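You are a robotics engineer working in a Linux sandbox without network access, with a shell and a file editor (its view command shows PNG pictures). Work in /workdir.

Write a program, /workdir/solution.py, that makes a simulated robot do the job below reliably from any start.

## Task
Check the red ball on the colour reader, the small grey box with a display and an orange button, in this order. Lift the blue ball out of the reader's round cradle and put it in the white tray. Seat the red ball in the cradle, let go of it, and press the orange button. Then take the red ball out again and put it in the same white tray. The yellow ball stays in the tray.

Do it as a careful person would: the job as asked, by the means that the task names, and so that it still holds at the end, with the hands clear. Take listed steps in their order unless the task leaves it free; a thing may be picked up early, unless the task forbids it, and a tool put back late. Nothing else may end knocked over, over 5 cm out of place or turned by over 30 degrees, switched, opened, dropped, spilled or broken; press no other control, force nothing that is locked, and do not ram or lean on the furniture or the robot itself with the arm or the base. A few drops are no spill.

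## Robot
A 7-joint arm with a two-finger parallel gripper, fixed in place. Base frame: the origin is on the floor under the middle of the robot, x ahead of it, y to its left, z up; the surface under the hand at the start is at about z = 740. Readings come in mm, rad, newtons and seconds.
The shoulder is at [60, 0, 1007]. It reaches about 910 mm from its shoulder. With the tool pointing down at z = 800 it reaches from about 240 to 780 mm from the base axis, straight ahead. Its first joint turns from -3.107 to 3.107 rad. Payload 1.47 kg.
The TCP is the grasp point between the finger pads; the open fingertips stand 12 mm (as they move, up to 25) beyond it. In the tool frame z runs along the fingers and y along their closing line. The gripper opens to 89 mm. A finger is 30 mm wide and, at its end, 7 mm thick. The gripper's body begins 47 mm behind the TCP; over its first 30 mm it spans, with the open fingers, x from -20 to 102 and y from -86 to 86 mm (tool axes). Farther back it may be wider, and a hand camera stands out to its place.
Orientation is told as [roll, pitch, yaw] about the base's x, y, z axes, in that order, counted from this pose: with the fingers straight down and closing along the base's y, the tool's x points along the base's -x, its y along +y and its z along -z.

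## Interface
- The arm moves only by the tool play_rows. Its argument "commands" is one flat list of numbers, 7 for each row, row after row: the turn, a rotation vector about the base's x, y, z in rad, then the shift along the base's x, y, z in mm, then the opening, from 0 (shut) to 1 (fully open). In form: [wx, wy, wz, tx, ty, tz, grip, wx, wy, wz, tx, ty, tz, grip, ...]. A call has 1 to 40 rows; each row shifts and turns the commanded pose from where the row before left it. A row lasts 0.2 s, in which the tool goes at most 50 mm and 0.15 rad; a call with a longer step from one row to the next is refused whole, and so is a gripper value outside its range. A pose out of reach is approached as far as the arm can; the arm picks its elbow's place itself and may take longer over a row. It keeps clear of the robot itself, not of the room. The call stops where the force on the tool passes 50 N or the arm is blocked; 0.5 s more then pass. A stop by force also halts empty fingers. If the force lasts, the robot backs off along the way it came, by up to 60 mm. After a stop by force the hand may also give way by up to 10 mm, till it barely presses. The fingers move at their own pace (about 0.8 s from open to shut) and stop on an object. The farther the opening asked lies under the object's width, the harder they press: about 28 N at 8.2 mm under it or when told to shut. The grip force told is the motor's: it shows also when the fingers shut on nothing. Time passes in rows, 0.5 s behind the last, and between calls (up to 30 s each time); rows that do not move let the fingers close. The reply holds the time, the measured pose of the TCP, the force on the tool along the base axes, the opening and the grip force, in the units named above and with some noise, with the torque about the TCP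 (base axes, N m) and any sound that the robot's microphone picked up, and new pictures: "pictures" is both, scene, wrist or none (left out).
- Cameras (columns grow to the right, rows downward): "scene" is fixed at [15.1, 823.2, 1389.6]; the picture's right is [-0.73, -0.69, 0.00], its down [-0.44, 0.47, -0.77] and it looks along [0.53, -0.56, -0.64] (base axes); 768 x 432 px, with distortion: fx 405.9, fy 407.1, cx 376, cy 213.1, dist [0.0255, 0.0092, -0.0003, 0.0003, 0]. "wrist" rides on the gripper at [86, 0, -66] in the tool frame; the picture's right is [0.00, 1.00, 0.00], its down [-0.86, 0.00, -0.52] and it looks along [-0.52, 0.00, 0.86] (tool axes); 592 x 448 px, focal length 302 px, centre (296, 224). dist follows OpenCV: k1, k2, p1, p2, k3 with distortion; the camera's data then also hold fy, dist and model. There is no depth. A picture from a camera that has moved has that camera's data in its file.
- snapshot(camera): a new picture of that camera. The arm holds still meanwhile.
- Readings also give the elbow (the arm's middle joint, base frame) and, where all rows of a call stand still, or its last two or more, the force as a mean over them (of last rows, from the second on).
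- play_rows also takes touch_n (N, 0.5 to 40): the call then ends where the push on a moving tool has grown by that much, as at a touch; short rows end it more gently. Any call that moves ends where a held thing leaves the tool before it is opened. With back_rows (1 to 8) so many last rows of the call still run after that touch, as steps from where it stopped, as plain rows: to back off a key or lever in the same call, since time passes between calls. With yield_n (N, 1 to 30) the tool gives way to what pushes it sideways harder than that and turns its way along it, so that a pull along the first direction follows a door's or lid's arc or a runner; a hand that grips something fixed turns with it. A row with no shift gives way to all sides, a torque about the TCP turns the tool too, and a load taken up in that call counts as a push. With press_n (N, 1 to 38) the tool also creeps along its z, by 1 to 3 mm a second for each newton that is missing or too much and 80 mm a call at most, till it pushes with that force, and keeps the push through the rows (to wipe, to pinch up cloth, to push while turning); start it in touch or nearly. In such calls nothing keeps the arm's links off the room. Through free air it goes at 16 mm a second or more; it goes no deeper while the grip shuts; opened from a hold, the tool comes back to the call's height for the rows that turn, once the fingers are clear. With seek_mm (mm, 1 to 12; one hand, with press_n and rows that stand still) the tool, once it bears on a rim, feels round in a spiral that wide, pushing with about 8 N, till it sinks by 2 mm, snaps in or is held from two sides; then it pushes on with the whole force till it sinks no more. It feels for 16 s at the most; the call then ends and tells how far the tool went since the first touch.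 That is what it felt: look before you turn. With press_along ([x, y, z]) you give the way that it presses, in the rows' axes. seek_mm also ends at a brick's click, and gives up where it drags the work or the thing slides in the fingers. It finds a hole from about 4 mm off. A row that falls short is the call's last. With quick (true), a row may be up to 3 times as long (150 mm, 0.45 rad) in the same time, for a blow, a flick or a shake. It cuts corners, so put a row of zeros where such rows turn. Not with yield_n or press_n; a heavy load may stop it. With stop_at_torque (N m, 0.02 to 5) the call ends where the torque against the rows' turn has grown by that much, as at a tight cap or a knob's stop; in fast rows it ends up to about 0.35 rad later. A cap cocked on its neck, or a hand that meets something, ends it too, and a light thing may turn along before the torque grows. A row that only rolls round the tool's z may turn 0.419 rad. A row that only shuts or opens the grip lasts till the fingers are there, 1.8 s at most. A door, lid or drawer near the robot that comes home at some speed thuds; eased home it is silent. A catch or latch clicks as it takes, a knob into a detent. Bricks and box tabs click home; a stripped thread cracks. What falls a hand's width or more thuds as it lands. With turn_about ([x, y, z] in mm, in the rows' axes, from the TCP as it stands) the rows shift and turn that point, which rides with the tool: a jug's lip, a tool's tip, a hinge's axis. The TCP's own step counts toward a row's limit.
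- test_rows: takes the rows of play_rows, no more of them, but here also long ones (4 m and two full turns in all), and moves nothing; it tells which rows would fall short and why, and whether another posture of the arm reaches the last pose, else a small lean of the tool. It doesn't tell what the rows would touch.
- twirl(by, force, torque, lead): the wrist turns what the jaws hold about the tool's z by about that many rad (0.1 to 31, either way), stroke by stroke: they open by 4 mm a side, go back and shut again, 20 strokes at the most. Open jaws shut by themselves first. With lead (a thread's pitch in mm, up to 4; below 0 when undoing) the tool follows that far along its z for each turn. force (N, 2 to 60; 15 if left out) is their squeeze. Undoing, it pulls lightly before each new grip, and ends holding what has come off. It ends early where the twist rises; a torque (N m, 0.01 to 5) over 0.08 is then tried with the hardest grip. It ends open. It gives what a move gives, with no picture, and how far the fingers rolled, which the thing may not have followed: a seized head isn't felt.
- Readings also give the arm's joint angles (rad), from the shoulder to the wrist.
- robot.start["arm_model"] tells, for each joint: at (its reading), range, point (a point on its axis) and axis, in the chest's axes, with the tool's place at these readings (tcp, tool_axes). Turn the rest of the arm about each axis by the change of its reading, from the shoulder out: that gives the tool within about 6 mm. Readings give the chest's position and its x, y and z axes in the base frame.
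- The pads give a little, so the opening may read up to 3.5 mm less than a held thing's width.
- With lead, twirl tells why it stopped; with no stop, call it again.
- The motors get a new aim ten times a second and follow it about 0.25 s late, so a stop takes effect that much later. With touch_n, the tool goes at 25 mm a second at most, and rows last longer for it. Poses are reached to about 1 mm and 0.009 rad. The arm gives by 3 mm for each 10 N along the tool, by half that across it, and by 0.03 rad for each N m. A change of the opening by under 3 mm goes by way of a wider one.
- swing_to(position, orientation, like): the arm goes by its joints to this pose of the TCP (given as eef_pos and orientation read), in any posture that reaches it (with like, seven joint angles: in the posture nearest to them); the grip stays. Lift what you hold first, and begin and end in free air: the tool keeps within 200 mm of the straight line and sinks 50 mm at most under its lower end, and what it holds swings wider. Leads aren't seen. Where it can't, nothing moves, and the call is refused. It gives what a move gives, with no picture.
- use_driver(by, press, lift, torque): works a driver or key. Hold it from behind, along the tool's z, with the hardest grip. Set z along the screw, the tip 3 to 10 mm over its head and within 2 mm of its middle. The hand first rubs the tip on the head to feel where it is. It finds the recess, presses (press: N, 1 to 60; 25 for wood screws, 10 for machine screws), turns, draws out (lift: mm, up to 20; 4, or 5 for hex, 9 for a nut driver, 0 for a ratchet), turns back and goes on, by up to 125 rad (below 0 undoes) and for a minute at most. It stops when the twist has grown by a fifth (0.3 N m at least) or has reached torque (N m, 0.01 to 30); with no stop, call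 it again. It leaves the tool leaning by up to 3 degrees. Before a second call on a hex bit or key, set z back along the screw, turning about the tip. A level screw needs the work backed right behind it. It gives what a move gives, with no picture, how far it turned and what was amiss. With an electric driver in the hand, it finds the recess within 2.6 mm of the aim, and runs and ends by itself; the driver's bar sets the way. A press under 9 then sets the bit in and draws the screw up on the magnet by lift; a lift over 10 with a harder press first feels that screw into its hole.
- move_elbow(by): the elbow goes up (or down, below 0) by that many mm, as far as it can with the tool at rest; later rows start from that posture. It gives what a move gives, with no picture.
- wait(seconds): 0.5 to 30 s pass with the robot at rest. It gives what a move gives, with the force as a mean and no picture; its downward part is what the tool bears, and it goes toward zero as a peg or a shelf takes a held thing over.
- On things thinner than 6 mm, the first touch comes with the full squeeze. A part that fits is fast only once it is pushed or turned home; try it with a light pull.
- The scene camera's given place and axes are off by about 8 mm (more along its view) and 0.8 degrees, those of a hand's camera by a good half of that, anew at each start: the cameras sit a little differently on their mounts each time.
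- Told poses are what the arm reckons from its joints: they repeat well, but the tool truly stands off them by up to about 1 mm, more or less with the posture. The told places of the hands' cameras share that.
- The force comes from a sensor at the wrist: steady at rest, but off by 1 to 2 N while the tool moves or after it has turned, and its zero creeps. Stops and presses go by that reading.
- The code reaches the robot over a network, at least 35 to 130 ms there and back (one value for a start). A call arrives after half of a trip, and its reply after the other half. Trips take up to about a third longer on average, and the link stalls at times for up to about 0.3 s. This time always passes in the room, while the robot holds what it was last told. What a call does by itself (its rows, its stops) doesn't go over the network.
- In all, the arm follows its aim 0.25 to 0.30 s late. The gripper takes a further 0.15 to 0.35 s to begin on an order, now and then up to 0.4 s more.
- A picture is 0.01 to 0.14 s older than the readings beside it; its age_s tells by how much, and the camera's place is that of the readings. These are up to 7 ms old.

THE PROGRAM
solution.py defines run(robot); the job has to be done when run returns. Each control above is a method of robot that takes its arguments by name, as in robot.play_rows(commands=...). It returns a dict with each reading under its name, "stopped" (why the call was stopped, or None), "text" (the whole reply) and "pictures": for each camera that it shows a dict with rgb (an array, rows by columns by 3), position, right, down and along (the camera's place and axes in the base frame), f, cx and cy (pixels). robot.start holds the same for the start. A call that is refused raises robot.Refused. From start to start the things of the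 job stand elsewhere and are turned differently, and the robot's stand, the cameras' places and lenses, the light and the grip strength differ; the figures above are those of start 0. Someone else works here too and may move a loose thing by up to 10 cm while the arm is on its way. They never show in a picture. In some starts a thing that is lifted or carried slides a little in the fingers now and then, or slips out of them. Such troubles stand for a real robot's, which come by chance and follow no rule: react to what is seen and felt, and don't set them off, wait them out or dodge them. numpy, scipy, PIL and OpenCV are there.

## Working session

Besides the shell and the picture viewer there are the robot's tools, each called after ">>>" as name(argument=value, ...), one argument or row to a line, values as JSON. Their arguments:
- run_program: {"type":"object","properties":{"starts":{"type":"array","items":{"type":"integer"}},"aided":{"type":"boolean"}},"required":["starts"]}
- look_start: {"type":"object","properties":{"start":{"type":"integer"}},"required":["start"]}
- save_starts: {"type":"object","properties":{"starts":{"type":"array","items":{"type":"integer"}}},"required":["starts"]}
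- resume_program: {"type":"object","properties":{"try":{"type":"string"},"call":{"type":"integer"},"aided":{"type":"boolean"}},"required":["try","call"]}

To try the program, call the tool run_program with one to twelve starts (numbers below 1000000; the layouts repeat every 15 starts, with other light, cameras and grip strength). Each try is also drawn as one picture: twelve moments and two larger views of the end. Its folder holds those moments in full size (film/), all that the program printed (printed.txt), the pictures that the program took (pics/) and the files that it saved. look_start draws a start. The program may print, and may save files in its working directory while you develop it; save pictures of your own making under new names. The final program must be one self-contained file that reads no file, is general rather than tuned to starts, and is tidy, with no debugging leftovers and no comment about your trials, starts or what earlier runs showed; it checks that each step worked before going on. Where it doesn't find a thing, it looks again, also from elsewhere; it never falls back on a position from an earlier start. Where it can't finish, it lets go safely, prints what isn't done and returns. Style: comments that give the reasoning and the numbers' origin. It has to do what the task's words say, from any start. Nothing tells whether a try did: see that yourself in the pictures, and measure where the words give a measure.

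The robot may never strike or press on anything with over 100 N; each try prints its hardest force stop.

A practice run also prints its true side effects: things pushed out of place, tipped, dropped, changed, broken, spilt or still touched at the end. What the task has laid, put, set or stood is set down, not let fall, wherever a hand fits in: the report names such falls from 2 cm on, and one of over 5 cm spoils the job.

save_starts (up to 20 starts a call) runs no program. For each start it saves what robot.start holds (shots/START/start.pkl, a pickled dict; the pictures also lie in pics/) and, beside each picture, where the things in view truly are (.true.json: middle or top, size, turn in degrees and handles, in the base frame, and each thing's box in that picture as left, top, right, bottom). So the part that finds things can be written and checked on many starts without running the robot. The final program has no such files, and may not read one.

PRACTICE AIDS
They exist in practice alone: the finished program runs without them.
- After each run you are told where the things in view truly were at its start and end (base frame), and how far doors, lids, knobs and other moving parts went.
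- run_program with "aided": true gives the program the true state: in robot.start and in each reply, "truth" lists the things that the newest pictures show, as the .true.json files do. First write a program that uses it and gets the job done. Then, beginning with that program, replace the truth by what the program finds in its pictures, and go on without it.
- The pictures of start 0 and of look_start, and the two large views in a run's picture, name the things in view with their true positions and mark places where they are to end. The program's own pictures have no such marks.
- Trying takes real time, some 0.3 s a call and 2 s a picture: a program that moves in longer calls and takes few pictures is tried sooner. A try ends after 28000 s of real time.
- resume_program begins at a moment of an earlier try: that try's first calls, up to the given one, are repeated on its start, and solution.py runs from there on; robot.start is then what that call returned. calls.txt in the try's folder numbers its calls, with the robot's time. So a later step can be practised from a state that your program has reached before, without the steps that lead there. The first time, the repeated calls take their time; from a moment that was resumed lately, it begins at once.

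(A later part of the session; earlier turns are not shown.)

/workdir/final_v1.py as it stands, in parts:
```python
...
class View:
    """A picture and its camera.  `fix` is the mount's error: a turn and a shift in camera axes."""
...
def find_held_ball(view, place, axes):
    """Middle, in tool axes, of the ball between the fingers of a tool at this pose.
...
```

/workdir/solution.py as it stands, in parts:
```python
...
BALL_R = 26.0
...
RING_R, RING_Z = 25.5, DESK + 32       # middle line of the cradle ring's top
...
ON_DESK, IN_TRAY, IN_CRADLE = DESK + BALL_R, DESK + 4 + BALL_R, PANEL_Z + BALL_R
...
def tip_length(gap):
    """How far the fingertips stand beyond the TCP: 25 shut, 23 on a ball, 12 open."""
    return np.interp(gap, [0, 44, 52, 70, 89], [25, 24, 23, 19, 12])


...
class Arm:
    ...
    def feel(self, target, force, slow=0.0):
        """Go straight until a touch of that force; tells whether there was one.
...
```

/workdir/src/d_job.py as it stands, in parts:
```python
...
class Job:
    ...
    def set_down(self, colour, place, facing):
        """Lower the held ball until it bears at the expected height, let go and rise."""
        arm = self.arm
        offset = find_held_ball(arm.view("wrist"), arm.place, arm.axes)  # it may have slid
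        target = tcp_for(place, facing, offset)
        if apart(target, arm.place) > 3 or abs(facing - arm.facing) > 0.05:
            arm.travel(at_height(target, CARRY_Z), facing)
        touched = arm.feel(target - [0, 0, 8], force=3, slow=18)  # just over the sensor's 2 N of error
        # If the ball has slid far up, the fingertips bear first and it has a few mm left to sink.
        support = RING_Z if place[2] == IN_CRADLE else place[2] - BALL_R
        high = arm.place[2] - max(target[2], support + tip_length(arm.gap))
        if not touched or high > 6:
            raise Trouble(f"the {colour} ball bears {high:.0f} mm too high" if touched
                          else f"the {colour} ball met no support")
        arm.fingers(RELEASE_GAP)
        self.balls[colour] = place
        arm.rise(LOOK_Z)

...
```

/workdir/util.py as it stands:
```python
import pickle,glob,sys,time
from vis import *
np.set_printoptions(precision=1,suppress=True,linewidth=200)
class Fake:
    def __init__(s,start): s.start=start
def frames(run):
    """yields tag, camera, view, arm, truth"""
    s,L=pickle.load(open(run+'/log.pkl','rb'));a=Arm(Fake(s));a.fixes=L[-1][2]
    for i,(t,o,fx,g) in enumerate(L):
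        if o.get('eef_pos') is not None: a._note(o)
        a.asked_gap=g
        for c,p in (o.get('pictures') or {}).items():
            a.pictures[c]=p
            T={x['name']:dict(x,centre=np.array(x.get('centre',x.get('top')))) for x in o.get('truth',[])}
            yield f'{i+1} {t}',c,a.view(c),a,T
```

View /workdir/runs/018_start1007/film.png

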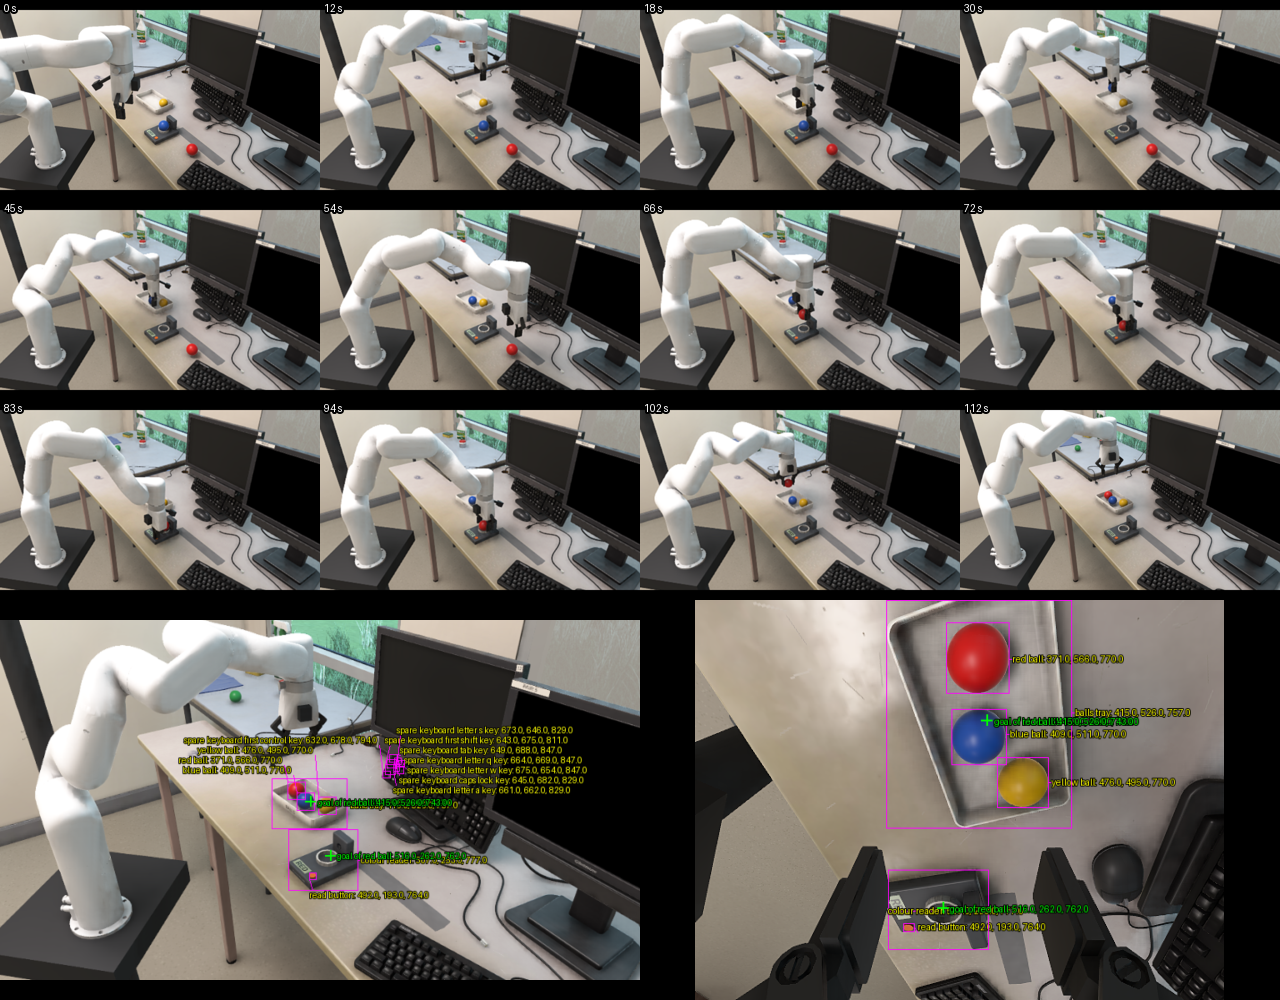

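```bash
cd /workdir && python3 -c "
from PIL import Image
d='runs/018_start1007/pics/'
ims=[Image.open(d+n+'_wrist.png') for n in ('023','028')]
W=sum(i.width for i in ims)
o=Image.new('RGB',(W,ims[0].height))
x=0
for i in ims: o.paste(i,(x,0)); x+=i.width
o.save('/tmp/c1007.png')
"; cat runs/018_start1007/pics/023_wrist.json; echo; cat runs/018_start1007/pics/028_wrist.json; echo; cat src/z_dev.py; cat build.sh; cat lg.sh
```

```text
{"position": [486.7, 550.9, 931.3], "right": [0.4599, -0.8879, -0.0083], "down": [-0.7592, -0.398, 0.5149], "along": [-0.4606, -0.2305, -0.8571], "f": 302.5, "cx": 296.0, "cy": 224.0, "age_s": 0.031}
{"position": [485.5, 551.2, 931.1], "right": [0.4599, -0.888, -0.0], "down": [-0.7601, -0.3937, 0.517], "along": [-0.459, -0.2378, -0.8559], "f": 302.5, "cx": 296.0, "cy": 224.0, "age_s": 0.04}


_run = run
def run(robot):
    import pickle, sys
    log = []
    class P:
        start = robot.start; Refused = robot.Refused
        def __getattr__(s, n):
            def f(**k):
                o = getattr(robot, n)(**k)
                fr = sys._getframe(1); st = []
                while fr and fr.f_code.co_name != 'attempt':
                    st.append(fr.f_code.co_name); fr = fr.f_back
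                arm = sys._getframe(1).f_locals['self']
                tag = '<'.join(x for x in st if x not in ('_play', '<lambda>'))[:70]
                T = {t['name'][:3] + t['name'][-1]: [int(x) for x in t.get('centre', t.get('top'))] for t in o.get('truth', []) if t['name'] in ('red ball', 'blue ball', 'balls tray', 'colour reader cradle', 'yellow ball')} if o.get('pictures') else ''
                print(len(log) + 1, tag, k.get('camera', ''), o.get('time'), o.get('eef_pos'), 'F', o.get('wrist_force'), 'gap', o.get('finger_gap'), o.get('grip_force'), (o.get('stopped') or '')[:90], o.get('heard', ''), T or '', file=open('log.txt', 'a'))
                log.append((tag, o, arm.fixes, arm.asked_gap))
                return o
            return f
    try:
        _run(P())
    finally:
        pickle.dump((robot.start, log), open('log.pkl', 'wb'))
cd /workdir; cat src/a_head.py src/b_vision.py src/c_arm.py src/d_job.py > vis.py
grep -v '#DEV' vis.py > solution.py
if [ "$1" = dev ]; then cat src/z_dev.py >> solution.py; fi
python3 -m py_compile solution.py
# usage: lg.sh run from to
sed -n "$2,$3p" /workdir/runs/$1/log.txt | sed "s/stopped in row/SIR/;s/: the force on the tool changed by as much as was asked; the commanded [a-z]*//;s/, /,/g;s/'//g;s/<put_in_tray//;s/<survey//" | cut -c1-${4:-200}
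```

View /tmp/c1007.png

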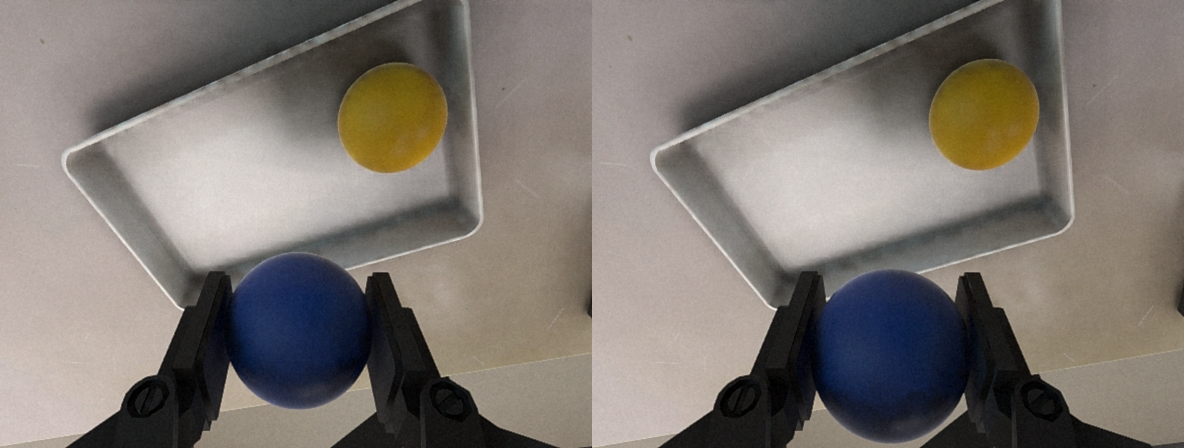

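```bash
cd /workdir && cat > /tmp/m1007.py <<'E'
import json, numpy as np, sys
sys.path.insert(0,'/workdir')
import final_v1 as S
from PIL import Image
for n in ('023','028'):
    p=json.load(open(f'runs/018_start1007/pics/{n}_wrist.json')); p['rgb']=np.array(Image.open(f'runs/018_start1007/pics/{n}_wrist.png').convert('RGB'))
    v=S.View(p,np.zeros(6))
    C=np.array([[0,1,0],[-0.856,0,-0.517],[-0.517,0,0.856]]).T
    axes=v.axes@C.T
    place=v.origin-axes@np.array([86,0,-66.])
    print(n,place.round(1),S.find_held_ball(v,place,axes))
E
python3 /tmp/m1007.py; sh build.sh dev
```

```text
023 [410.2 511.9 865.1] [1. 0. 7.]
028 [409.1 511.6 865.1] [-1.  0. -1.]
```

>>> resume_program(
  try="018_start1007",
  call=0,
)

```text
refused: call: 1 to 63 in that try
```

>>> resume_program(
  try="018_start1007",
  call=1,
)

```text
start 1007: the program ran to its end; ended at 140 s after 77 calls; force stops 0; side effects: none; picture: runs/019_start1007/film.png
truly, at the start (base frame, mm): blue ball middle [516.0, 262.0, 788.0], turned -45.0 degrees; balls tray top [415.0, 526.0, 743.0], turned -41.0 degrees; red ball middle [663.0, 143.0, 766.0], turned -45.0 degrees; colour reader cradle top [516.0, 262.0, 762.0], turned -45.0 degrees; read button middle [492.0, 193.0, 764.0], slid to -0.0 (shut 0.0, open 2.0); main keyboard first control key middle [641.0, -23.0, 757.0], slid to -0.0 (shut 0.0, open 4.0); main keyboard first shift key middle [658.0, -11.0, 757.0], slid to -0.0 (shut 0.0, open 4.0); main keyboard caps lock key middle [663.0, 8.0, 757.0], slid to -0.0 (shut 0.0, open 4.0); main keyboard first system key middle [662.0, -34.0, 757.0], slid to -0.0 (shut 0.0, open 4.0); main keyboard tab key middle [670.0, 26.0, 757.0], slid to -0.0 (shut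 0.0, open 4.0); main keyboard grave key middle [676.0, 45.0, 757.0], slid to -0.0 (shut 0.0, open 4.0); main keyboard letter a key middle [686.0, -4.0, 757.0], slid to -0.0 (shut 0.0, open 4.0); main keyboard letter z key middle [685.0, -26.0, 757.0], slid to -0.0 (shut 0.0, open 4.0); main keyboard first alt key middle [682.0, -46.0, 757.0], slid to -0.0 (shut 0.0, open 4.0); colour reader middle [507.0, 253.0, 777.0], turned -45.0 degrees; main keyboard letter q key middle [691.0, 15.0, 757.0], slid to -0.0 (shut 0.0, open 4.0)
truly, at the end (base frame, mm): blue ball middle [413.0, 515.0, 770.0], turned -71.0 degrees; balls tray top [415.0, 526.0, 743.0], turned -42.0 degrees; red ball middle [372.0, 565.0, 770.0], turned -68.0 degrees; colour reader cradle top [516.0, 262.0, 762.0], turned -45.0 degrees; read button middle [492.0, 193.0, 764.0], slid to -0.0 (shut 0.0, open 2.0); yellow ball middle [476.0, 495.0, 770.0], turned -42.0 degrees; balls tray middle [415.0, 526.0, 757.0], turned -42.0 degrees; spare keyboard tab key middle [649.0, 688.0, 847.0], slid to -0.0 (shut 0.0, open 4.0); spare keyboard caps lock key middle [645.0, 682.0, 829.0], slid to -0.0 (shut 0.0, open 4.0); colour reader middle [507.0, 253.0, 777.0], turned -45.0 degrees; spare keyboard letter q key middle [664.0, 669.0, 847.0], slid to -0.0 (shut 0.0, open 4.0); spare keyboard letter a key middle [661.0, 662.0, 829.0], slid to -0.0 (shut 0.0, open 4.0); spare keyboard first shift key middle [643.0, 675.0, 811.0], slid to -0.0 (shut 0.0, open 4.0); spare keyboard letter w key middle [675.0, 654.0, 847.0], slid to -0.0 (shut 0.0, open 4.0); spare keyboard letter s key middle [673.0, 646.0, 829.0], slid to -0.0 (shut 0.0, open 4.0); spare keyboard letter z key middle [662.0, 650.0, 811.0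], slid to -0.0 (shut 0.0, open 4.0)
truly, parts that move: read button slides from 0 (shut) to 2 (open) mm: -0 at the start, -0 to 1.5 on the way, -0 at the end; main keyboard first control key slides from 0 (shut) to 4 (open) mm: -0 at the start, -0 to -0 on the way, -0 at the end; main keyboard first shift key slides from 0 (shut) to 4 (open) mm: -0 at the start, -0 to -0 on the way, -0 at the end; main keyboard caps lock key slides from 0 (shut) to 4 (open) mm: -0 at the start, -0 to -0 on the way, -0 at the end; main keyboard first system key slides from 0 (shut) to 4 (open) mm: -0 at the start, -0 to -0 on the way, -0 at the end; main keyboard tab key slides from 0 (shut) to 4 (open) mm: -0 at the start, -0 to -0 on the way, -0 at the end; main keyboard grave key slides from 0 (shut) to 4 (open) mm: -0 at the start, -0 to -0 on the way, -0 at the end; main keyboard letter a key slides from 0 (shut) to 4 (open) mm: -0 at the start, -0 to -0 on the way, -0 at the end
Trying again: the blue ball met no support.
The reader shows RED.
Trying again: the red ball met no support.
Done: the red ball was checked and lies in the tray with the blue and the yellow one.
```

```bash
cd /workdir && sh build.sh && cmp solution.py final_v1.py && echo restored; sh lg.sh 019_start1007 13 80 210
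```

```text
restored
13 view<pick wrist None None F None gap None None   
14 move<pick  20.8 [516.0,261.7,851.5] F [0.1,-0.6,0.4] gap 72.1 0.0   
15 view<pick wrist None None F None gap None None   
16 feel<pick  23.6 [516.0,261.9,799.4] F [0.2,-0.1,-0.1] gap 72.1 0.0   
17 fingers<pick  25.2 [515.9,262.0,799.4] F [0.1,-0.2,0.2] gap 51.6 22.8   
18 move<rise<pick  26.8 [515.9,262.4,865.0] F [0.2,-0.1,-0.3] gap 51.6 22.2   
19 move<travel  31.6 [412.4,514.2,865.0] F [0.1,-0.2,-0.4] gap 51.6 22.9   
20 view<check_tray wrist None None F None gap None None   
21 feel<set_down  37.6 [414.7,515.2,776.5] F [0.4,-0.2,-0.1] gap 51.6 27.5   
22 move<rise<travel  40.2 [414.0,515.0,866.0] F [0.3,-0.1,-0.5] gap 51.6 26.9   
23 move<travel  41.2 [411.8,515.0,864.5] F [0.1,0.0,0.0] gap 51.6 26.9   
24 view<check_tray wrist None None F None gap None None   
25 feel<set_down  47.3 [413.7,514.9,772.0] F [0.4,0.1,0.5] gap 51.6 27.6 SIR 16  
26 fingers<set_down  48.7 [413.7,514.8,771.9] F [0.1,-0.2,-0.1] gap 63.7 0.0   
27 move<rise<set_down  50.3 [413.7,514.0,889.7] F [0.0,-0.1,-0.3] gap 63.7 0.0   
28 view<check_tray wrist None None F None gap None None   
29 fingers<pick<seat_red  51.9 [413.7,514.7,890.3] F [0.5,-0.3,-0.3] gap 71.6 0.1   
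30 move<travel<look_from<pick<seat_red  55.7 [661.5,143.3,890.0] F [-0.3,-0.2,-0.1] gap 71.6 0.1   
31 view<look_from<pick<seat_red wrist None None F None gap None None   
32 move<pick<seat_red  57.6 [664.0,143.1,830.9] F [-0.1,0.0,0.0] gap 71.6 0.1   
33 view<pick<seat_red wrist None None F None gap None None   
34 feel<pick<seat_red  60.5 [663.7,143.3,776.5] F [0.3,-0.6,-0.2] gap 71.6 0.1   
35 fingers<pick<seat_red  62.1 [663.8,143.4,776.6] F [0.1,-0.5,-0.1] gap 51.6 23.0   
36 move<rise<pick<seat_red  64.1 [663.3,143.1,865.0] F [0.4,-0.8,-0.5] gap 51.6 23.1   
37 move<travel<seat_red  67.3 [517.0,263.7,864.4] F [0.3,-0.9,-0.1] gap 51.6 23.0   
38 view<seat_red wrist None None F None gap None None   
39 feel<set_down<seat_red  72.3 [518.0,262.7,798.5] F [-0.1,0.1,0.2] gap 51.6 23.2 SIR 14  
40 fingers<set_down<seat_red  73.7 [518.0,262.7,798.5] F [-0.2,-0.1,-0.1] gap 64.0 0.0   
41 move<rise<set_down<seat_red  75.1 [517.6,262.5,890.2] F [-0.2,0.3,-0.8] gap 64.0 0.0   
42 view<seat_red wrist None None F None gap None None   
43 fingers<press_button  77.0 [517.5,262.1,890.3] F [0.0,-0.2,-0.2] gap 0.0 22.7   
44 move<travel<press_button  78.4 [492.7,194.4,865.1] F [-0.1,0.1,-0.1] gap 0.0 22.4   
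45 view<press_button wrist None None F None gap None None   
46 feel<press_button  84.0 [492.9,193.2,788.7] F [-0.1,-0.3,2.0] gap 0.0 22.0 SIR 15 click 
47 move<rise<press_button  85.4 [492.4,193.5,864.6] F [0.0,-0.3,0.1] gap 0.0 22.0   
48 wait<press_button  87.0 [492.3,193.4,864.5] F [0.0,-0.1,0.0] gap 0.0 22.3   
49 view<press_button wrist None None F None gap None None   
50 fingers<pick  89.1 [492.3,193.5,864.5] F [0.1,-0.2,0.1] gap 71.6 0.0   
51 move<travel<pick  90.5 [518.3,261.6,889.8] F [-0.3,-0.3,-0.7] gap 71.6 0.1   
52 view<pick wrist None None F None gap None None   
53 move<pick  91.8 [517.7,262.7,852.6] F [-0.1,-0.2,0.3] gap 71.6 0.1   
54 view<pick wrist None None F None gap None None   
55 feel<pick  94.7 [517.7,262.7,799.4] F [0.1,0.1,0.2] gap 71.6 0.0   
56 fingers<pick  96.3 [517.7,262.7,799.3] F [0.2,-0.2,0.0] gap 51.6 23.5   
57 move<rise<pick  97.9 [517.6,262.5,864.9] F [0.3,-0.3,-0.4] gap 51.6 22.8   
58 move<travel  102.8 [370.6,566.6,864.7] F [0.1,0.1,0.0] gap 51.6 23.0   
59 view<check_tray wrist None None F None gap None None   
60 view<check_tray scene None None F None gap None None   
61 move<travel<look_from<views<locate_tray<check_tray  107.3 [457.9,472.2,960.8] F [0.2,0.1,-0.3] gap 51.6 22.8   
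62 view<look_from<views<locate_tray<check_tray wrist None None F None gap None None   
63 move<travel<set_down  111.7 [370.8,565.3,863.8] F [0.5,0.0,-0.3] gap 51.6 22.6   
64 feel<set_down  117.6 [372.1,565.2,776.9] F [-0.3,0.0,-0.1] gap 51.6 22.8   
65 move<rise<travel  119.6 [372.4,565.5,865.7] F [-0.2,0.3,-0.4] gap 51.6 22.1   
66 move<travel  120.6 [371.3,565.4,864.2] F [-0.2,0.2,-0.1] gap 51.6 22.6   
67 view<check_tray wrist None None F None gap None None   
68 view<check_tray scene None None F None gap None None   
69 move<travel<look_from<views<locate_tray<check_tray  125.1 [457.2,471.9,960.4] F [-0.1,0.1,-0.3] gap 51.6 22.5   
70 view<look_from<views<locate_tray<check_tray wrist None None F None gap None None   
71 move<travel<set_down  129.4 [372.1,565.1,864.7] F [0.1,-0.1,0.2] gap 51.6 22.6   
72 feel<set_down  135.3 [371.9,564.7,771.7] F [-0.1,0.6,0.2] gap 51.6 21.7 SIR 15  
73 fingers<set_down  136.7 [371.8,564.7,771.7] F [0.0,0.5,-0.2] gap 63.7 0.0   
74 move<rise<set_down  138.3 [371.8,564.0,889.5] F [0.3,0.5,-0.4] gap 64.0 0.1   
75 view<check_tray wrist None None F None gap None None   
76 move<travel<look_from<check_result  140.1 [397.8,500.2,960.5] F [-0.1,0.2,-0.2] gap 63.7 0.1   
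77 view<look_from<check_result wrist None None F None gap None None   
```

```bash
cd /workdir && cat an.py; ls runs | sed 's/_start.*//' | uniq -c; cat > /tmp/off.py <<'E'
import pickle, sys, glob, numpy as np
sys.path.insert(0,'/workdir')
import final_v1 as S
from scipy.spatial.transform import Rotation
for d in sorted(glob.glob(sys.argv[1])):
    try: start,log=pickle.load(open(d+'/log.pkl','rb'))
    except Exception as e: continue
    print(d); last=None; line=''
    for i,(tag,o,fixes,asked) in enumerate(log):
        if o.get('eef_pos') is not None: last=o
        if tag.startswith('fingers<pick') and asked==S.GRIP_GAP:
            if line: print(line)
            z=o['eef_pos'][2]; line=f'   pick off {z-(788 if z>790 else 766):.1f} grip {o["grip_force"]}'
        if asked==S.GRIP_GAP and 'wrist' in (o.get('pictures') or {}):
            v=S.View(o['pictures']['wrist'],fixes['wrist'])
            axes=Rotation.from_euler('xyz',last['orientation']).as_matrix()@S.FINGERS_DOWN
            line+=f' | seen {S.find_held_ball(v,np.array(last["eef_pos"]),axes)[[0,2]]}'
        if tag.startswith('feel<set_down'):
            z=o['eef_pos'][2]; line+=f' | down {z-(788 if "seat_red" in tag else 770):.1f} {"T" if o["stopped"] else "no touch"}'
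    print(line)
E
python3 /tmp/off.py 'runs/019*'; python3 /tmp/off.py 'runs/011*'
```

```text
from util import *
for run in sorted(glob.glob(sys.argv[1])):
    out=[];last={}
    for t,c,v,a,T in frames(run):
        if c=='scene' or 'views' in t: out.append(f"[{t.replace('view<','')[:40]} {c}]")
        if a.holding and c=='wrist':
            m=find_held_ball(v,a.place,a.axes)
            if np.linalg.norm(m-[0,0,11])>3: out.append(f'slid@{t.split()[0]}{m}')
        for n,x in T.items():
            if n in('red ball','blue ball','yellow ball','colour reader cradle'):
                held=np.linalg.norm(x['centre']-a.place)<30
                if n in last and not held and not last[n][1] and apart(x['centre'],last[n][0])>2.5: out.append(f"{n} moved@{t.split()[0]} {apart(x['centre'],last[n][0]):.0f}")
                last[n]=(x['centre'],held)
    print(run[5:],*out)
      1 002
      3 003
      4 004
      6 007
      6 008
      1 009
      8 010
     12 011
      4 012
      3 013
      2 016
      1 017
     12 018
      1 019
runs/019_start1007
   pick off 11.4 grip 22.8 | seen [-2. 14.] | down 6.5 no touch | seen [-2.  4.] | down 2.0 T
   pick off 10.6 grip 23.0 | seen [-1. 12.] | down 10.5 T
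   pick off 11.3 grip 23.5 | seen [-2. 13.] | seen [-2. 13.] | down 6.9 no touch | seen [-1.  3.] | seen [-1.  3.] | down 1.7 T
runs/011_start100
   pick off 11.2 grip 22.3 | seen [ 1. 12.] | down 11.4 T
   pick off 10.7 grip 27.8 | seen [-1. 11.] | down 10.7 T
   pick off 11.3 grip 27.0 | seen [-1. 11.] | seen [-1. 11.] | down 11.1 T
runs/011_start101
   pick off 11.8 grip 23.1 | seen [ 1. 10.] | down 11.7 T
   pick off 11.8 grip 27.5 | seen [ 1. 11.] | down 12.0 T
   pick off 10.7 grip 22.5 | seen [ 0. 10.] | seen [ 1. 10.] | down 10.6 T
runs/011_start102
   pick off 10.5 grip 21.8 | seen [1. 9.] | down 10.6 T
   pick off 10.7 grip 21.3 | seen [ 1. 10.] | down 10.8 T
   pick off 11.5 grip 22.9 | seen [ 1. 11.] | down 11.4 T
runs/011_start103
   pick off 11.0 grip 23.2 | seen [ 1. 11.] | down 11.0 T
   pick off 11.1 grip 22.2 | seen [ 1. 11.] | down 11.2 T
   pick off 10.7 grip 27.5 | seen [ 0. 11.] | down 10.7 T
runs/011_start104
   pick off 11.2 grip 22.9 | seen [ 0. 11.] | down 11.1 T
   pick off 12.2 grip 22.6 | seen [-1.  9.] | down 9.1 T
   pick off 10.8 grip 28.2 | seen [ 0. 10.] | down 5.8 T
runs/011_start105
   pick off 11.2 grip 22.3 | seen [0. 9.] | down 8.1 T
   pick off 10.7 grip 22.5 | seen [-1. 12.] | down 10.5 T
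   pick off 11.5 grip 27.1 | seen [0. 2.] | down 1.5 T
runs/011_start106
   pick off 10.1 grip 17.8 | seen [2. 9.] | down 9.9 T
   pick off 11.6 grip 19.4 | seen [ 1. 11.] | down 11.5 T
   pick off 11.1 grip 19.1 | seen [ 1. 10.] | down 11.3 T
runs/011_start107
   pick off 11.5 grip 22.8 | seen [ 0. 12.] | down 11.8 T
   pick off 11.2 grip 27.6 | seen [ 0. 12.] | down 11.1 T
   pick off 11.9 grip 23.9 | seen [ 1. 11.] | down 12.1 T
runs/011_start108
   pick off 11.9 grip 21.5 | seen [ 1. 11.] | down 12.0 T
   pick off 11.9 grip 20.5 | seen [ 1. 10.] | down 12.0 T
   pick off 11.1 grip 25.1 | seen [ 1. 10.] | down 11.5 T
runs/011_start109
   pick off 10.8 grip 23.3 | seen [-1. 11.] | down 10.7 T
   pick off 12.0 grip 22.0 | seen [ 1. 11.] | down 12.1 T
   pick off 10.5 grip 23.4 | seen [ 1. 10.] | down 6.7 T
runs/011_start110
   pick off 10.7 grip 21.9 | seen [1. 6.] | down 5.4 T
   pick off 11.3 grip 21.9 | seen [0. 3.] | down 7.2 T
   pick off 11.0 grip 22.4 | seen [0. 7.] | seen [0. 7.] | down 7.1 T
runs/011_start111
   pick off 11.5 grip 18.5 | seen [ 1. 11.] | down 11.5 T
   pick off 10.9 grip 18.5 | seen [0. 8.] | down 8.6 T
   pick off 10.0 grip 18.1 | seen [ 0. 10.] | down 9.9 T
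```

```bash
cd /workdir && python3 - <<'E'
p='src/d_job.py'
s=open(p).read()
old='''        touched = arm.feel(target - [0, 0, 8], force=3, slow=18)  # just over the sensor's 2 N of error
        # If the ball has slid far up, the fingertips bear first and it has a few mm left to sink.
        support = RING_Z if place[2] == IN_CRADLE else place[2] - BALL_R
        high = arm.place[2] - max(target[2], support + tip_length(arm.gap))
'''
new='''        # The ball may still slide up on the way, so the stroke reaches past the height at which the
        # fingertips would bear instead.  3 N is just over the sensor's 2 N of error.
        tips_bear = (RING_Z if place[2] == IN_CRADLE else place[2] - BALL_R) + tip_length(arm.gap)
        beyond = max(target[2] - tips_bear + 4, 8)
        touched = arm.feel(target - [0, 0, beyond], force=3, slow=beyond + 10)
        high = arm.place[2] - max(target[2], tips_bear)
'''
assert s.count(old)==1
open(p,'w').write(s.replace(old,new))
E
sh build.sh && cp solution.py final_v2.py && diff final_v1.py solution.py; awk 'length>120' solution.py | wc -l
```

```text
911,914c911,916
<         touched = arm.feel(target - [0, 0, 8], force=3, slow=18)  # just over the sensor's 2 N of error
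<         # If the ball has slid far up, the fingertips bear first and it has a few mm left to sink.
<         support = RING_Z if place[2] == IN_CRADLE else place[2] - BALL_R
<         high = arm.place[2] - max(target[2], support + tip_length(arm.gap))
---
>         # The ball may still slide up on the way, so the stroke reaches past the height at which the
>         # fingertips would bear instead.  3 N is just over the sensor's 2 N of error.
>         tips_bear = (RING_Z if place[2] == IN_CRADLE else place[2] - BALL_R) + tip_length(arm.gap)
>         beyond = max(target[2] - tips_bear + 4, 8)
>         touched = arm.feel(target - [0, 0, beyond], force=3, slow=beyond + 10)
>         high = arm.place[2] - max(target[2], tips_bear)
0
```

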